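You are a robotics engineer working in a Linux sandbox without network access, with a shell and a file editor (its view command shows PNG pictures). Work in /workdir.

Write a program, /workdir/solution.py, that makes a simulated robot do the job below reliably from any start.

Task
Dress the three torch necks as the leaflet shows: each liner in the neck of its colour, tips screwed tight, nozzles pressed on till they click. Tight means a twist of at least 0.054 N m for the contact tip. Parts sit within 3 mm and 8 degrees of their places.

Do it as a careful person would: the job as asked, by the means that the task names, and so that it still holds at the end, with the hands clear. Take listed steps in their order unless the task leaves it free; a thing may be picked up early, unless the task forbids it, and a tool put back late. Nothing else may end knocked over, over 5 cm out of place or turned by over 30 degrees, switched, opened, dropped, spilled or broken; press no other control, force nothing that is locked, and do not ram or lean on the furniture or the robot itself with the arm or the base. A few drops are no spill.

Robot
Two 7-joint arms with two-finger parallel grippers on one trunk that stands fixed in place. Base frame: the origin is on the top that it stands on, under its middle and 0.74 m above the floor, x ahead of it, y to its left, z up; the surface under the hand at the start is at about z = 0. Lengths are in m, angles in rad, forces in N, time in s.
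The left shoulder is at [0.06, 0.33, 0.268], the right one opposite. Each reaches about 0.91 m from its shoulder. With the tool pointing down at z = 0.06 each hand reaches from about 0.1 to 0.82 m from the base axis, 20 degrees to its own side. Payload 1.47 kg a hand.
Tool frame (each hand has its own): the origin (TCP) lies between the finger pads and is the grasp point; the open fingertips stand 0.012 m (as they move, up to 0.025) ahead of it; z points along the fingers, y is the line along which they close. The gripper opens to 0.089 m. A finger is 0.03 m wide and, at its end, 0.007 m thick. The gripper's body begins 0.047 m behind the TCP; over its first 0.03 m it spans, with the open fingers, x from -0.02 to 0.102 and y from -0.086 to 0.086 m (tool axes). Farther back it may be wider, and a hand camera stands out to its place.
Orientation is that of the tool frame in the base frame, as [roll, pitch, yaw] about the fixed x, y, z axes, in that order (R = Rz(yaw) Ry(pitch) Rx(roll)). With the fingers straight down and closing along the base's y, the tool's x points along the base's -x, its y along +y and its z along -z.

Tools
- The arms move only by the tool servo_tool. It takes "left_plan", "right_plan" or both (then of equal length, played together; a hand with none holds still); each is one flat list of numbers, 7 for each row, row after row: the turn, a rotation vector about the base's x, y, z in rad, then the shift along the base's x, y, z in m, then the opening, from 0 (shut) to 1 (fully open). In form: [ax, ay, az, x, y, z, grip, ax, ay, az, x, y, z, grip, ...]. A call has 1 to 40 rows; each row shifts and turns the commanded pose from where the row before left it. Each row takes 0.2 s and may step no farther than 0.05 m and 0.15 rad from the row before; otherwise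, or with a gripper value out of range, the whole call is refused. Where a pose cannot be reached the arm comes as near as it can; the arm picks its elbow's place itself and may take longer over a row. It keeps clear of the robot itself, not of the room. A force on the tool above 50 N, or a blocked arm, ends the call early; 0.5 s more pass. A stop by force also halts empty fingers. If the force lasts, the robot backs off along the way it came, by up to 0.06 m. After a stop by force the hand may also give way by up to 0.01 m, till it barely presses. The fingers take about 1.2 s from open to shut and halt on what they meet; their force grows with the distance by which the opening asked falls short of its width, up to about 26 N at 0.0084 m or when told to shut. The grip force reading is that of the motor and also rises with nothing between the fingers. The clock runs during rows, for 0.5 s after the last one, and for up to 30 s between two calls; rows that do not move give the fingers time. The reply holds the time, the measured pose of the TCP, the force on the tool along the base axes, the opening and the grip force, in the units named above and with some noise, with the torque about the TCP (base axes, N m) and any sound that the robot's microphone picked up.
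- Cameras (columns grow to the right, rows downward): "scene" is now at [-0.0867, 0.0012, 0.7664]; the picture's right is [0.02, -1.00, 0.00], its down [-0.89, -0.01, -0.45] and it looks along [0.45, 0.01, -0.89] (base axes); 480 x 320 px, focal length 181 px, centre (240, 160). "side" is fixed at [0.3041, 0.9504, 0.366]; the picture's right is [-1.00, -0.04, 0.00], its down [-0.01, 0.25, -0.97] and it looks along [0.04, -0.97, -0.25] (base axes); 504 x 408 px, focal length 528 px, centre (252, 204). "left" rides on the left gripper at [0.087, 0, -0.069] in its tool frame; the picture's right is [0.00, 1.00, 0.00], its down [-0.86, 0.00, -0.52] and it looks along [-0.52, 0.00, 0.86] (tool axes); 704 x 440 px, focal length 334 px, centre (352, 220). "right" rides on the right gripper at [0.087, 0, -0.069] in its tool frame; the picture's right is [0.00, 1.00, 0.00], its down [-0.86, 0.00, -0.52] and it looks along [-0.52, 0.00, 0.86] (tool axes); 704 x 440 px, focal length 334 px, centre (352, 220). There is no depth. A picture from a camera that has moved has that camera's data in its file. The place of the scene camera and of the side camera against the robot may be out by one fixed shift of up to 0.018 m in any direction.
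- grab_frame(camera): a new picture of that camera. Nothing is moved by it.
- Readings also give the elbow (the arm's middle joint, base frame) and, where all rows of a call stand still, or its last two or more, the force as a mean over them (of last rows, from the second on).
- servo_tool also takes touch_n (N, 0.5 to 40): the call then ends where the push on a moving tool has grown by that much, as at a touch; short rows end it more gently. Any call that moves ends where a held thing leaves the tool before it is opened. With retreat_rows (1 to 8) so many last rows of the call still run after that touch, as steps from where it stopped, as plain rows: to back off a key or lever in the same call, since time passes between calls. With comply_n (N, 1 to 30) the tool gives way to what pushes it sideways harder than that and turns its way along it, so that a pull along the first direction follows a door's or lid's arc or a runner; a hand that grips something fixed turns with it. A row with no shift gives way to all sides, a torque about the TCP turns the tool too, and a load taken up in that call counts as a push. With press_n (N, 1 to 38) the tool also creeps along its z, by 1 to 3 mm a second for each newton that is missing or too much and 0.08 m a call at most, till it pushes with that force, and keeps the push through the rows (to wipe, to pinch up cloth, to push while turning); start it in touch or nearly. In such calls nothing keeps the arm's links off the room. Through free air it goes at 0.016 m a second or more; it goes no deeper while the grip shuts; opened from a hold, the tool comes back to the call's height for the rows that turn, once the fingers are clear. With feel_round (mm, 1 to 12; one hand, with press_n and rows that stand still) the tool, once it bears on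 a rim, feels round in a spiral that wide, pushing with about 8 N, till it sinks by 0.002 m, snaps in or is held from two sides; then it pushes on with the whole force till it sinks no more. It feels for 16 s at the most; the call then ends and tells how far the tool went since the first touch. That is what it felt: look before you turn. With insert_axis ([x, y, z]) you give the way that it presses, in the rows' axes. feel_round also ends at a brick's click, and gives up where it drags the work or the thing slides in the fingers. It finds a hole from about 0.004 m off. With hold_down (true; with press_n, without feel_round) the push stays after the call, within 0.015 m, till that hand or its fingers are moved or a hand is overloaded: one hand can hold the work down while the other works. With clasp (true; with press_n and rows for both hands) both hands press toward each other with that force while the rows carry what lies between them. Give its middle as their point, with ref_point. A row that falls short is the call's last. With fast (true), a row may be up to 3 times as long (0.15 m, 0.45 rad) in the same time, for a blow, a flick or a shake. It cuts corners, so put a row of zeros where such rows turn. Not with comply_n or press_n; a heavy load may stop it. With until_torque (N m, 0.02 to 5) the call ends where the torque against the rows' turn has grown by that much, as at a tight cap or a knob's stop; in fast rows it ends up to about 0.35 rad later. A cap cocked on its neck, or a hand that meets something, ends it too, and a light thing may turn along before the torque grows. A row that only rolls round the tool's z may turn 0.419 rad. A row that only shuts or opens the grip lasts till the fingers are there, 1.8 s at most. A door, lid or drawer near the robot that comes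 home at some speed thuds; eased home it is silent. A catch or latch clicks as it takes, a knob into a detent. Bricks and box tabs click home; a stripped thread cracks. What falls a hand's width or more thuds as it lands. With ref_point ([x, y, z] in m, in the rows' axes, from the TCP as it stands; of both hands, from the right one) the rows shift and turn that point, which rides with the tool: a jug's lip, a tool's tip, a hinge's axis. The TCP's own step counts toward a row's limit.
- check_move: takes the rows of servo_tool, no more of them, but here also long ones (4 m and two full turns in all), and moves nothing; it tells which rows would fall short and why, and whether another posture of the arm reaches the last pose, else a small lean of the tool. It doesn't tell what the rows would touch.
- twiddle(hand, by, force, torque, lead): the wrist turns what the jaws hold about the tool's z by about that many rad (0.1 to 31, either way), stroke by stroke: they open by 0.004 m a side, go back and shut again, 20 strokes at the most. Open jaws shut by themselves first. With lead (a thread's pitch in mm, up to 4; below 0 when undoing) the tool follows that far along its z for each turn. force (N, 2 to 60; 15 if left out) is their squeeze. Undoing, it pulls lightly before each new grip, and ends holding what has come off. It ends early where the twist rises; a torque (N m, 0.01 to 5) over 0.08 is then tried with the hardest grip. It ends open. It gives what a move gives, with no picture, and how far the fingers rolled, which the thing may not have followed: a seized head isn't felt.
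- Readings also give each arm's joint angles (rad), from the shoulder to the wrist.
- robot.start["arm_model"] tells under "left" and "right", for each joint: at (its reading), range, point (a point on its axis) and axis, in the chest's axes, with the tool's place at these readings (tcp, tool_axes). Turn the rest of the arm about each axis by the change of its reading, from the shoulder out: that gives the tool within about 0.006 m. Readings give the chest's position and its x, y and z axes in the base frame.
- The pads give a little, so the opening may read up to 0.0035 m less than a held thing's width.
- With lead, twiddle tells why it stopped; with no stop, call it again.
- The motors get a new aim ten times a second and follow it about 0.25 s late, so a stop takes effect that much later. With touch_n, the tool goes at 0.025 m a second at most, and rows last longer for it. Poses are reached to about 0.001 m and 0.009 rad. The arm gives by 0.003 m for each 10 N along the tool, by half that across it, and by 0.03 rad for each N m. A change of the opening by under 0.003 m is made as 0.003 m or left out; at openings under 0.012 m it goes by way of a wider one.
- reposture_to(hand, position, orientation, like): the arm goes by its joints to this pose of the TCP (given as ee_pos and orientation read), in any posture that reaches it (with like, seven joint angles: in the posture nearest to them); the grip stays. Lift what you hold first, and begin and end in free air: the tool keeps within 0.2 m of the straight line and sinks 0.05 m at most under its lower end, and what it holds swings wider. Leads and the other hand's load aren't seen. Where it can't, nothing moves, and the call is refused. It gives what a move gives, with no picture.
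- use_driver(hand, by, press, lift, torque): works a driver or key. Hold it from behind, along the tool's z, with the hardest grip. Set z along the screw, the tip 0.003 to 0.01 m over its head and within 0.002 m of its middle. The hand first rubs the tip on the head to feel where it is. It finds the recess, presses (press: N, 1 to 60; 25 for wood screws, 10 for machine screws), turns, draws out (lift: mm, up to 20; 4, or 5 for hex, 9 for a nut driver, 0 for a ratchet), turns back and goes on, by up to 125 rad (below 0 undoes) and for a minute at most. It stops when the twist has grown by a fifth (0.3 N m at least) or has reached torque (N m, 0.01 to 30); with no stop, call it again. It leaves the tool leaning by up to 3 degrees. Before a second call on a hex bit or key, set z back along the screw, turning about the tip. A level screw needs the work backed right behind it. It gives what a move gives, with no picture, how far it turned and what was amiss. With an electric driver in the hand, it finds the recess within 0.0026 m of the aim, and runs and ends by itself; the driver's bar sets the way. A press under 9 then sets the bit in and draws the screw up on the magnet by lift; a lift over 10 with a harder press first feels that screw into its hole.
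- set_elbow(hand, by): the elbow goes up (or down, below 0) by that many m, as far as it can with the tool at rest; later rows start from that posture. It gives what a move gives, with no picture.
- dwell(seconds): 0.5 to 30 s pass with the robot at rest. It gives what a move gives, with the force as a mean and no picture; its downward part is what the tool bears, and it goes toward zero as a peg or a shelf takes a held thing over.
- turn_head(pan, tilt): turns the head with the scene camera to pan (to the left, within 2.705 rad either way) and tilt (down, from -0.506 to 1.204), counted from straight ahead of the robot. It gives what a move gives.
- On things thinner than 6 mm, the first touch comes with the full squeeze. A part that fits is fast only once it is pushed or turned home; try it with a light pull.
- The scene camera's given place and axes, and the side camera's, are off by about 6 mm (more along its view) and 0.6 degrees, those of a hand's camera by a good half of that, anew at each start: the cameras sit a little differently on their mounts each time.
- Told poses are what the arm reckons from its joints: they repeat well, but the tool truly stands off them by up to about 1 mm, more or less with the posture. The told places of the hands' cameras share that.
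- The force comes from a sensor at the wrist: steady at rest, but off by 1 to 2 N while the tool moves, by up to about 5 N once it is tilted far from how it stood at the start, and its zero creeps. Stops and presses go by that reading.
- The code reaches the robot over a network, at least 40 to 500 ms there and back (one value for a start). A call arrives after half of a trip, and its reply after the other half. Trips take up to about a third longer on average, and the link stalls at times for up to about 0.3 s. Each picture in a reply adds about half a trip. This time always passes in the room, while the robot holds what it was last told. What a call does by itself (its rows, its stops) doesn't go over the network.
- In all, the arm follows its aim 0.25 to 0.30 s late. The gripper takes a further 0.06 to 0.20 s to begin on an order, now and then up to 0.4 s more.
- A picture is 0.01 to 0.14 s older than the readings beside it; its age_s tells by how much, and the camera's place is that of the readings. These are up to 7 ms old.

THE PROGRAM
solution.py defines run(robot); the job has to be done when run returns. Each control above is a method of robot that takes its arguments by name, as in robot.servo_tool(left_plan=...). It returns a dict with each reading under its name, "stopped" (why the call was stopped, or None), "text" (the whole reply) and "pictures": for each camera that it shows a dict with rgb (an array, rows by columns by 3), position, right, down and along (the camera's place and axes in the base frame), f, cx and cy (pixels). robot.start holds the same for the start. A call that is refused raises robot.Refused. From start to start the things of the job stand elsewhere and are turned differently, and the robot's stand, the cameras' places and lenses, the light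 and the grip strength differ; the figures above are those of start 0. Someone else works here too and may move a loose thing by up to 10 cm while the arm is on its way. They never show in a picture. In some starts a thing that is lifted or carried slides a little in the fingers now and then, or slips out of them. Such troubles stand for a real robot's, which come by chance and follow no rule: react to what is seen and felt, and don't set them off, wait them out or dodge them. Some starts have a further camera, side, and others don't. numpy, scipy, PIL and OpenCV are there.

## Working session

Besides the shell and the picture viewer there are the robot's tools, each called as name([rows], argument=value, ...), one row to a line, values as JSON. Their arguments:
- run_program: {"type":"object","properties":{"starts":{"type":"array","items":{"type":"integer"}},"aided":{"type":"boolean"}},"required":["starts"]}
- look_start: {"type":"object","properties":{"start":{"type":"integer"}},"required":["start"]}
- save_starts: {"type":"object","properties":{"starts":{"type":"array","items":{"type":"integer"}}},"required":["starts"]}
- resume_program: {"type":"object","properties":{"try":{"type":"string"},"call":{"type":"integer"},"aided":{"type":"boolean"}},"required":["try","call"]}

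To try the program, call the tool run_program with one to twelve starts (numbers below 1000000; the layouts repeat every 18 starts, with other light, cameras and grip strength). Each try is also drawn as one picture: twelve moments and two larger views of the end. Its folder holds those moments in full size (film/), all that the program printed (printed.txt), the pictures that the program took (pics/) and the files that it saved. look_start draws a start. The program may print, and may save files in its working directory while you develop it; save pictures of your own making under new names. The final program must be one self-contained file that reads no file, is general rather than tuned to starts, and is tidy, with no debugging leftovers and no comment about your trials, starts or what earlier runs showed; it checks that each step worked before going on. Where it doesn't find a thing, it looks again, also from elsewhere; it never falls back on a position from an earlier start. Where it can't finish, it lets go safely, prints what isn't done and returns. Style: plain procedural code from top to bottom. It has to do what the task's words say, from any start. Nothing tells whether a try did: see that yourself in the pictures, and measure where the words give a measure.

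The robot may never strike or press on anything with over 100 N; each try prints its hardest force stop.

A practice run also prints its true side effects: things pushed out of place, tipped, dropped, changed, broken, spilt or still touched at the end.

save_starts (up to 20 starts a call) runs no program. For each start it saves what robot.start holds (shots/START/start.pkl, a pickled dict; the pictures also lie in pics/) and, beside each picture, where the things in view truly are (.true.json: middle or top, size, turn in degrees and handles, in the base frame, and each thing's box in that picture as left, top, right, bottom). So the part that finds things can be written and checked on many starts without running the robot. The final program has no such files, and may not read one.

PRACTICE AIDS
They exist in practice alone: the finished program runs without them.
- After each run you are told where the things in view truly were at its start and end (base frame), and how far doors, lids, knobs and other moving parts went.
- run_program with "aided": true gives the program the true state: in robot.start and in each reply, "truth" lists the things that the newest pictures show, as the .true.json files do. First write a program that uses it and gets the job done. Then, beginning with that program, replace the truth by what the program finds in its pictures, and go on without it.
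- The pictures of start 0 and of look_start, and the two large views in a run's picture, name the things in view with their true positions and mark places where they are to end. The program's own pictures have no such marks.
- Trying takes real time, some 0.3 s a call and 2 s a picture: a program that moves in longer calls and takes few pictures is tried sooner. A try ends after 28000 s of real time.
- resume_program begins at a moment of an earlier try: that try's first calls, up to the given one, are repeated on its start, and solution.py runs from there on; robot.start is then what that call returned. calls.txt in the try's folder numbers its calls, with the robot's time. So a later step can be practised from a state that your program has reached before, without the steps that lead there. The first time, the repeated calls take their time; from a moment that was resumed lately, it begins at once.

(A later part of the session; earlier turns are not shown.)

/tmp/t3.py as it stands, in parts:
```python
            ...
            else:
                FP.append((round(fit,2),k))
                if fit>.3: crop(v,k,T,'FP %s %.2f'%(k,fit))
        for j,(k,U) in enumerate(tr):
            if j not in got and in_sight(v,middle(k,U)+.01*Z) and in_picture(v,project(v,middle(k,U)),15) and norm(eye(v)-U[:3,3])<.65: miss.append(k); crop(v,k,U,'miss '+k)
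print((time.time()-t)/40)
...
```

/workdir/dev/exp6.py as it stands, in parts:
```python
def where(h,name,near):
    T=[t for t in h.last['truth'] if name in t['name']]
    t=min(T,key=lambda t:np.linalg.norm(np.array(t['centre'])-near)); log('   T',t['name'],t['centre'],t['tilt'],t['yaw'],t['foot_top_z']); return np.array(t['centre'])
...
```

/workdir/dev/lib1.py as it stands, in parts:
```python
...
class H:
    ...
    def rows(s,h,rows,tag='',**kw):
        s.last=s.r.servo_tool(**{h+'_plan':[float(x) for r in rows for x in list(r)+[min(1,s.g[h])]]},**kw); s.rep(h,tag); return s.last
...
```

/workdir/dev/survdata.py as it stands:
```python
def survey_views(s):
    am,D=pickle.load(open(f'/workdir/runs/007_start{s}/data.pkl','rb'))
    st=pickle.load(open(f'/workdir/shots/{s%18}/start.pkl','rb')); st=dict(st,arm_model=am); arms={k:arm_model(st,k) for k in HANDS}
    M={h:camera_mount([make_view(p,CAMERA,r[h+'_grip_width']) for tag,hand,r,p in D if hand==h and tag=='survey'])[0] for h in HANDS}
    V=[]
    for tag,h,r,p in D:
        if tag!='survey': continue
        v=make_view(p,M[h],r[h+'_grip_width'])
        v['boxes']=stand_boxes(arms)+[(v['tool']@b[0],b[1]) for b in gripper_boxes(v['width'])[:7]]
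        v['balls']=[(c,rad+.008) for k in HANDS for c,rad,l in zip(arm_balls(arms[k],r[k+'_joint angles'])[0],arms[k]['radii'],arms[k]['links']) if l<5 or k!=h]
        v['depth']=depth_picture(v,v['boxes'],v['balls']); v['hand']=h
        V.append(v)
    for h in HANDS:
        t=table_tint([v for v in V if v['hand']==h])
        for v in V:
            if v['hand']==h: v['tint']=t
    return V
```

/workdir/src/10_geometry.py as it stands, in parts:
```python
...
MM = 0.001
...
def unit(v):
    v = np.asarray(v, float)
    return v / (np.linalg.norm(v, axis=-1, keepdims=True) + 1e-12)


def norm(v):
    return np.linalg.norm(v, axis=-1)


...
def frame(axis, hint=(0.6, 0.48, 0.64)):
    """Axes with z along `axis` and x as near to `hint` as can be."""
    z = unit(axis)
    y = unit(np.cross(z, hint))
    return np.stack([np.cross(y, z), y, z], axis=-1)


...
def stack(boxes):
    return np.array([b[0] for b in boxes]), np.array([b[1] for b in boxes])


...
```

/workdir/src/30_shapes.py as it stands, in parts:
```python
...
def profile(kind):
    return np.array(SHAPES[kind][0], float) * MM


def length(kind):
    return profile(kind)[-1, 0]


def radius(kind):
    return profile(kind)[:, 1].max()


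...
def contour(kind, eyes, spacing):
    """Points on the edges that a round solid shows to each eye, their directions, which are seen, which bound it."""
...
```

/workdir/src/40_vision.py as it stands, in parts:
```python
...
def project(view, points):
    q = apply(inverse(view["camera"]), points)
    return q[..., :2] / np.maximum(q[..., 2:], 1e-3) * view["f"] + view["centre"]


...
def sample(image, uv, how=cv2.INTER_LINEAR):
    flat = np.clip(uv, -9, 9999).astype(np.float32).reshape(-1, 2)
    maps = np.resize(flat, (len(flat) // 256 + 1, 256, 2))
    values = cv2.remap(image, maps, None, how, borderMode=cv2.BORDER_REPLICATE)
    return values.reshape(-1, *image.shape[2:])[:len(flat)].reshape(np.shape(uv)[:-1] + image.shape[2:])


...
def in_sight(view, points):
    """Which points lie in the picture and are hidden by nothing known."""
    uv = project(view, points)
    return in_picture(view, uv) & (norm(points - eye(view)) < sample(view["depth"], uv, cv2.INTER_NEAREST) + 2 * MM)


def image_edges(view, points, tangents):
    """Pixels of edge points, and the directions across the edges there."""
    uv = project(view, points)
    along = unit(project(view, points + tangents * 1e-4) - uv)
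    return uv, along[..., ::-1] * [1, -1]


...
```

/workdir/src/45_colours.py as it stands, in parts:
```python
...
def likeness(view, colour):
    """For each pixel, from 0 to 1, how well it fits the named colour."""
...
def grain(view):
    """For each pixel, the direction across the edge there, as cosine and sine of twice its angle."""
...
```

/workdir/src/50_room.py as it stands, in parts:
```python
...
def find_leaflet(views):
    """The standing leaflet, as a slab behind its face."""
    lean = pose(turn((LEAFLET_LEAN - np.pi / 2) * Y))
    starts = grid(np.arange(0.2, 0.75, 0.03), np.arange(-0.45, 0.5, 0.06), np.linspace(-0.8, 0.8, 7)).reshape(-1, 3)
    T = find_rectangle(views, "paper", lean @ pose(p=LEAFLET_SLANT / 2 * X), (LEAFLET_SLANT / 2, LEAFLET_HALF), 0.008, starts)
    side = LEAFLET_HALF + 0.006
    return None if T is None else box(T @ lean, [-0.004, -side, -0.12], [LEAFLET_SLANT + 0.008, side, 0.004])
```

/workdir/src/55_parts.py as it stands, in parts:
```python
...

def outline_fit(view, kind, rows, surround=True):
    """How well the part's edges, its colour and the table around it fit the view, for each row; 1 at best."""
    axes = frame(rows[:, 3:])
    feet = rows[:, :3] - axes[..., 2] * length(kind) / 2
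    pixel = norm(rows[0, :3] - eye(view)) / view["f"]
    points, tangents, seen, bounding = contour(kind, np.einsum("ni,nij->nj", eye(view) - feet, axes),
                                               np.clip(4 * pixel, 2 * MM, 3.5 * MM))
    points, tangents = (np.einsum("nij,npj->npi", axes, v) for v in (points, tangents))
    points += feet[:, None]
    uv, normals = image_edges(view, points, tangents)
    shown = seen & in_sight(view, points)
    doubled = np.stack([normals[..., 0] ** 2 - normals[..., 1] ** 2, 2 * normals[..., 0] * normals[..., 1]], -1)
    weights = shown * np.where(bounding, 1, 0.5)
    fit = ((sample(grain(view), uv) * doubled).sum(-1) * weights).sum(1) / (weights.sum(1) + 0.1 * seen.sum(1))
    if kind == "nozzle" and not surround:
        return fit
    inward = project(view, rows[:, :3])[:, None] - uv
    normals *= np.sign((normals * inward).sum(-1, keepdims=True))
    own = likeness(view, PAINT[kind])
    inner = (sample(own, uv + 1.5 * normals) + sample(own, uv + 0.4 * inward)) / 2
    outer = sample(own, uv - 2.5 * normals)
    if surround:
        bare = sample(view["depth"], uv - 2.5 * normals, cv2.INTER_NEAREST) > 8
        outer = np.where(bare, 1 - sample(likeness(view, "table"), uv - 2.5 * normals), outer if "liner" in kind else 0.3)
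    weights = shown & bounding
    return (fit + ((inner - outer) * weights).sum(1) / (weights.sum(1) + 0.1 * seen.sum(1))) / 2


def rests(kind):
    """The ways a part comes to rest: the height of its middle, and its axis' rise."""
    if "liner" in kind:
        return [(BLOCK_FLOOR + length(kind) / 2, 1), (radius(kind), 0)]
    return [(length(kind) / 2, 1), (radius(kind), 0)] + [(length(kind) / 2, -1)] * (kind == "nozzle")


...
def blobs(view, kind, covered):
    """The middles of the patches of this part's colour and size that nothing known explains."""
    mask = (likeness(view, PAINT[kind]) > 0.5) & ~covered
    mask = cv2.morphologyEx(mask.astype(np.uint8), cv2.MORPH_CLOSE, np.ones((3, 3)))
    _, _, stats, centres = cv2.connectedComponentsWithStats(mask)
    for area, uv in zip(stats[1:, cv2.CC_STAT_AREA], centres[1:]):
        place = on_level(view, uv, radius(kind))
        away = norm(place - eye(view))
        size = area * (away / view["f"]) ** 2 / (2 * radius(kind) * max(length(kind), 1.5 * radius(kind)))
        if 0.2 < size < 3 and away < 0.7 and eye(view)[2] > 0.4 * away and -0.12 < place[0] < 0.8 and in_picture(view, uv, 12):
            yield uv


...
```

View /workdir/v/m.png

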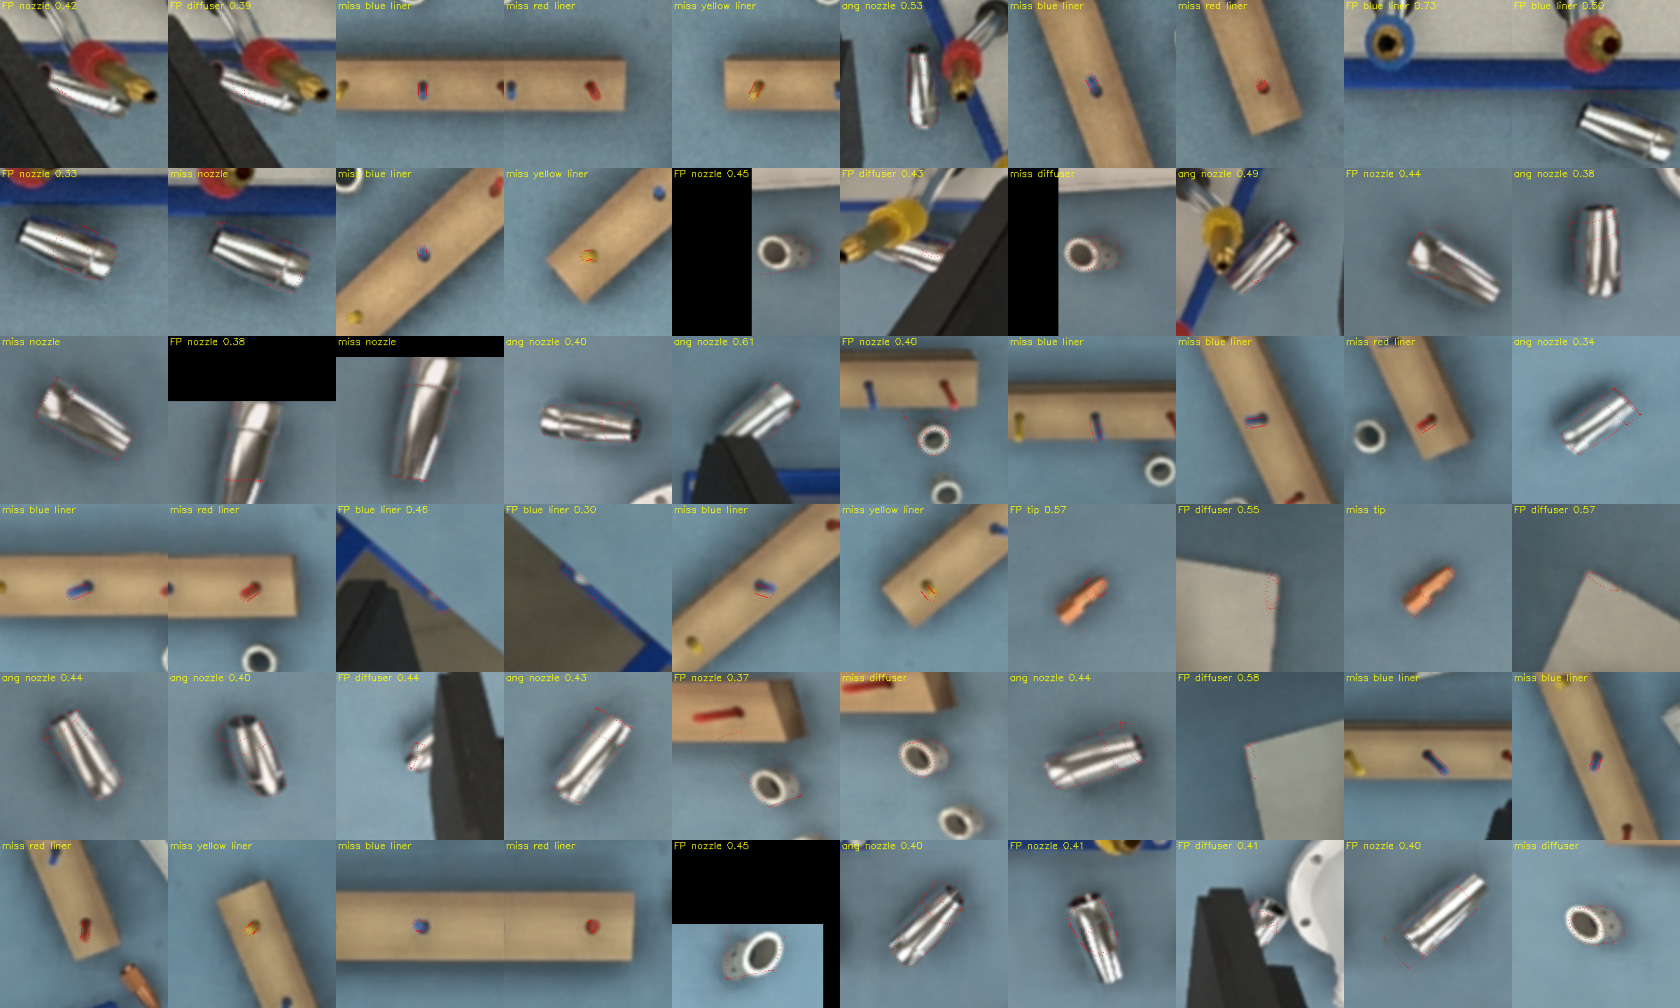

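```bash
cd /workdir; python - <<'EOF'
s=open('src/55_parts.py').read()
a=s.index('def outline_fit'); b=s.index('def rests')
s=s[:a]+'''def mirror_fit(view, feet, axes):
    """How well the view shows the room's light on plated nozzles where they mirror upward, and the table elsewhere."""
    heights = np.linspace(0.03, 0.97, 12) * length("nozzle")
    radii = np.interp(heights, *profile("nozzle").T)
    sight = unit(eye(view) - feet - axes * length("nozzle") / 2)
    aside = unit(np.cross(axes, sight))
    sines = np.linspace(-0.93, 0.93, 12)[:, None]
    normals = sines * aside[:, None] + np.sqrt(1 - sines ** 2) * np.cross(aside, axes)[:, None]
    upward = 2 * (normals * sight[:, None]).sum(-1) * normals[..., 2] - sight[:, 2:]
    points = (feet[:, None] + heights[:, None] * axes[:, None])[:, :, None] + radii[:, None, None] * normals[:, None]
    agreement = np.clip(5 * upward, -1, 1)[:, None] * (2 * sample(likeness(view, "plain"), project(view, points)) - 1)
    return 1.25 * (agreement * in_sight(view, points)).mean((1, 2))


def outline_fit(view, kind, rows, on_table=True):
    """How well the part's edges, its colour and the table around it fit the view, for each row; 1 at best."""
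    axes = frame(rows[:, 3:])
    feet = rows[:, :3] - axes[..., 2] * length(kind) / 2
    spacing = np.clip(4 * norm(rows[0, :3] - eye(view)) / view["f"], 2 * MM, 3.5 * MM)
    points, tangents, seen, bounding = contour(kind, np.einsum("ni,nij->nj", eye(view) - feet, axes), spacing)
    points, tangents = feet[:, None] + points @ axes.transpose(0, 2, 1), tangents @ axes.transpose(0, 2, 1)
    uv, normals = image_edges(view, points, tangents)
    shown = seen & in_sight(view, points)

    def mean(values, weights):
        least = (0.6 if "liner" in kind else 0.85) * (weights * seen).sum(1)
        return (values * weights * shown).sum(1) / np.maximum((weights * shown).sum(1), least + 1e-6)

    doubled = np.stack([normals[..., 0] ** 2 - normals[..., 1] ** 2, 2 * normals[..., 0] * normals[..., 1]], -1)
    edges = mean((sample(grain(view), uv) * doubled).sum(-1), np.where(bounding, 1, 0.5))
    inward = project(view, rows[:, :3])[:, None] - uv
    normals *= np.sign((normals * inward).sum(-1, keepdims=True))
    own, beyond = likeness(view, PAINT[kind]), uv - 2.5 * normals
    outer = sample(own, beyond)
    if on_table:
        bare = sample(view["depth"], beyond, cv2.INTER_NEAREST) > 8
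        outer = np.where(bare, 1 - sample(likeness(view, "table"), beyond), outer)
    if kind == "nozzle":
        return (edges + mirror_fit(view, feet, axes[..., 2]) - mean(outer, bounding)) / 1.7 if on_table else edges
    inner = (sample(own, uv + 1.5 * normals) + sample(own, uv + 0.4 * inward)) / 2
    return (edges + mean(inner - outer, bounding)) / 2


'''+s[b:]
s=s.replace('''        size = area * (away / view["f"]) ** 2 / (2 * radius(kind) * max(length(kind), 1.5 * radius(kind)))
        if 0.2 < size < 3 and away''','''        size = area * (away / view["f"]) ** 2 / radius(kind) ** 2
        if 0.8 < size < 6 + 6 * length(kind) / radius(kind) and away''')
open('src/55_parts.py','w').write(s)
s=open('src/50_room.py').read()
s=s.replace("[-0.004, -side, -0.12]","[-0.004, -side, -0.17]")
open('src/50_room.py','w').write(s)
EOF
OMP_NUM_THREADS=1 python /tmp/t.py >/dev/null; sed -i "s/miss.append(k); crop(v,k,U,'miss '+k)/miss.append(k); 'liner' in k or crop(v,k,U,'miss '+k)/; s/FP.append((round(fit,2),k))/FP.append((round(float(fit),2),k))/" /tmp/t3.py; OMP_NUM_THREADS=1 python /tmp/t3.py
```

```text
0.7815336942672729
ring 57 miss 11 fit [0.37 0.85 0.9  0.92] mm [1.2 3.3 8.7] deg [ 0.  0. 90.]
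red liner 22 miss 0 fit [0.29 0.5  0.73 0.8 ] mm [1.2 2.7 4. ] deg [0. 0. 0.]
yellow liner 17 miss 0 fit [0.55 0.6  0.71 0.76] mm [1.5 2.8 3.6] deg [0. 0. 0.]
tip 59 miss 3 fit [0.31 0.58 0.67 0.72] mm [1.5 2.7 4.7] deg [1. 2. 4.]
blue liner 18 miss 2 fit [0.44 0.46 0.55 0.71] mm [1.1 2.2 3.7] deg [0. 0. 0.]
diffuser 50 miss 15 fit [0.3  0.82 0.85 0.89] mm [1.8 3.2 4.3] deg [0. 0. 0.]
nozzle 15 miss 42 fit [0.65 0.65 0.71 0.8 ] mm [2.1 2.8 5. ] deg [  1.   3. 177.]
[(1.11, 'nozzle'), (1.09, 'nozzle'), (1.07, 'nozzle'), (1.05, 'nozzle'), (1.04, 'nozzle'), (1.03, 'nozzle'), (1.03, 'nozzle'), (1.01, 'nozzle'), (1.01, 'nozzle'), (1.0, 'nozzle'), (1.0, 'nozzle'), (1.0, 'nozzle'), (1.0, 'nozzle'), (1.0, 'nozzle'), (0.99, 'nozzle'), (0.99, 'nozzle'), (0.99, 'nozzle'), (0.99, 'nozzle'), (0.99, 'nozzle'), (0.99, 'nozzle'), (0.99, 'nozzle'), (0.98, 'nozzle'), (0.97, 'nozzle'), (0.97, 'nozzle'), (0.97, 'nozzle')] 334 355
```

```bash
cd /workdir; python - <<'EOF'
s=open('src/55_parts.py').read()
a=s.index('    agreement ='); b=s.index('def outline_fit')
s=s[:a]+'''    weights = np.clip(5 * upward, -1, 1)[:, None] * in_sight(view, points)
    plain = sample(likeness(view, "plain"), project(view, points))
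    return (weights * plain).mean((1, 2)) / 0.6 - (np.maximum(weights, 0) * (1 - plain)).mean((1, 2))


'''+s[b:]
open('src/55_parts.py','w').write(s)
EOF
OMP_NUM_THREADS=1 python /tmp/t3.py
```

```text
0.7700841307640076
diffuser 65 miss 0 fit [0.3  0.82 0.87 0.93] mm [1.8 3.  4.3] deg [0. 0. 0.]
ring 68 miss 0 fit [0.37 0.85 0.9  0.92] mm [1.2 3.2 8.7] deg [ 0.  0. 90.]
red liner 22 miss 0 fit [0.29 0.5  0.73 0.8 ] mm [1.2 2.7 4. ] deg [0. 0. 0.]
yellow liner 17 miss 0 fit [0.55 0.6  0.71 0.76] mm [1.5 2.8 3.6] deg [0. 0. 0.]
tip 61 miss 1 fit [0.31 0.58 0.67 0.72] mm [1.5 2.7 4.7] deg [1. 2. 4.]
blue liner 18 miss 2 fit [0.44 0.46 0.55 0.71] mm [1.1 2.2 3.7] deg [0. 0. 0.]
nozzle 58 miss 1 fit [0.21 0.56 0.65 0.72] mm [1.6 3.1 9.5] deg [  1.   3. 180.]
[(0.66, 'blue liner'), (0.65, 'tip'), (0.63, 'blue liner'), (0.63, 'blue liner'), (0.62, 'blue liner'), (0.55, 'diffuser'), (0.53, 'blue liner'), (0.49, 'diffuser'), (0.48, 'nozzle'), (0.45, 'blue liner'), (0.44, 'nozzle'), (0.44, 'diffuser'), (0.43, 'blue liner'), (0.43, 'blue liner'), (0.41, 'nozzle'), (0.41, 'diffuser'), (0.4, 'diffuser'), (0.38, 'blue liner'), (0.36, 'ring'), (0.33, 'blue liner'), (0.32, 'diffuser'), (0.29, 'diffuser'), (0.28, 'tip'), (0.28, 'red liner'), (0.28, 'blue liner')] 127 29
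```

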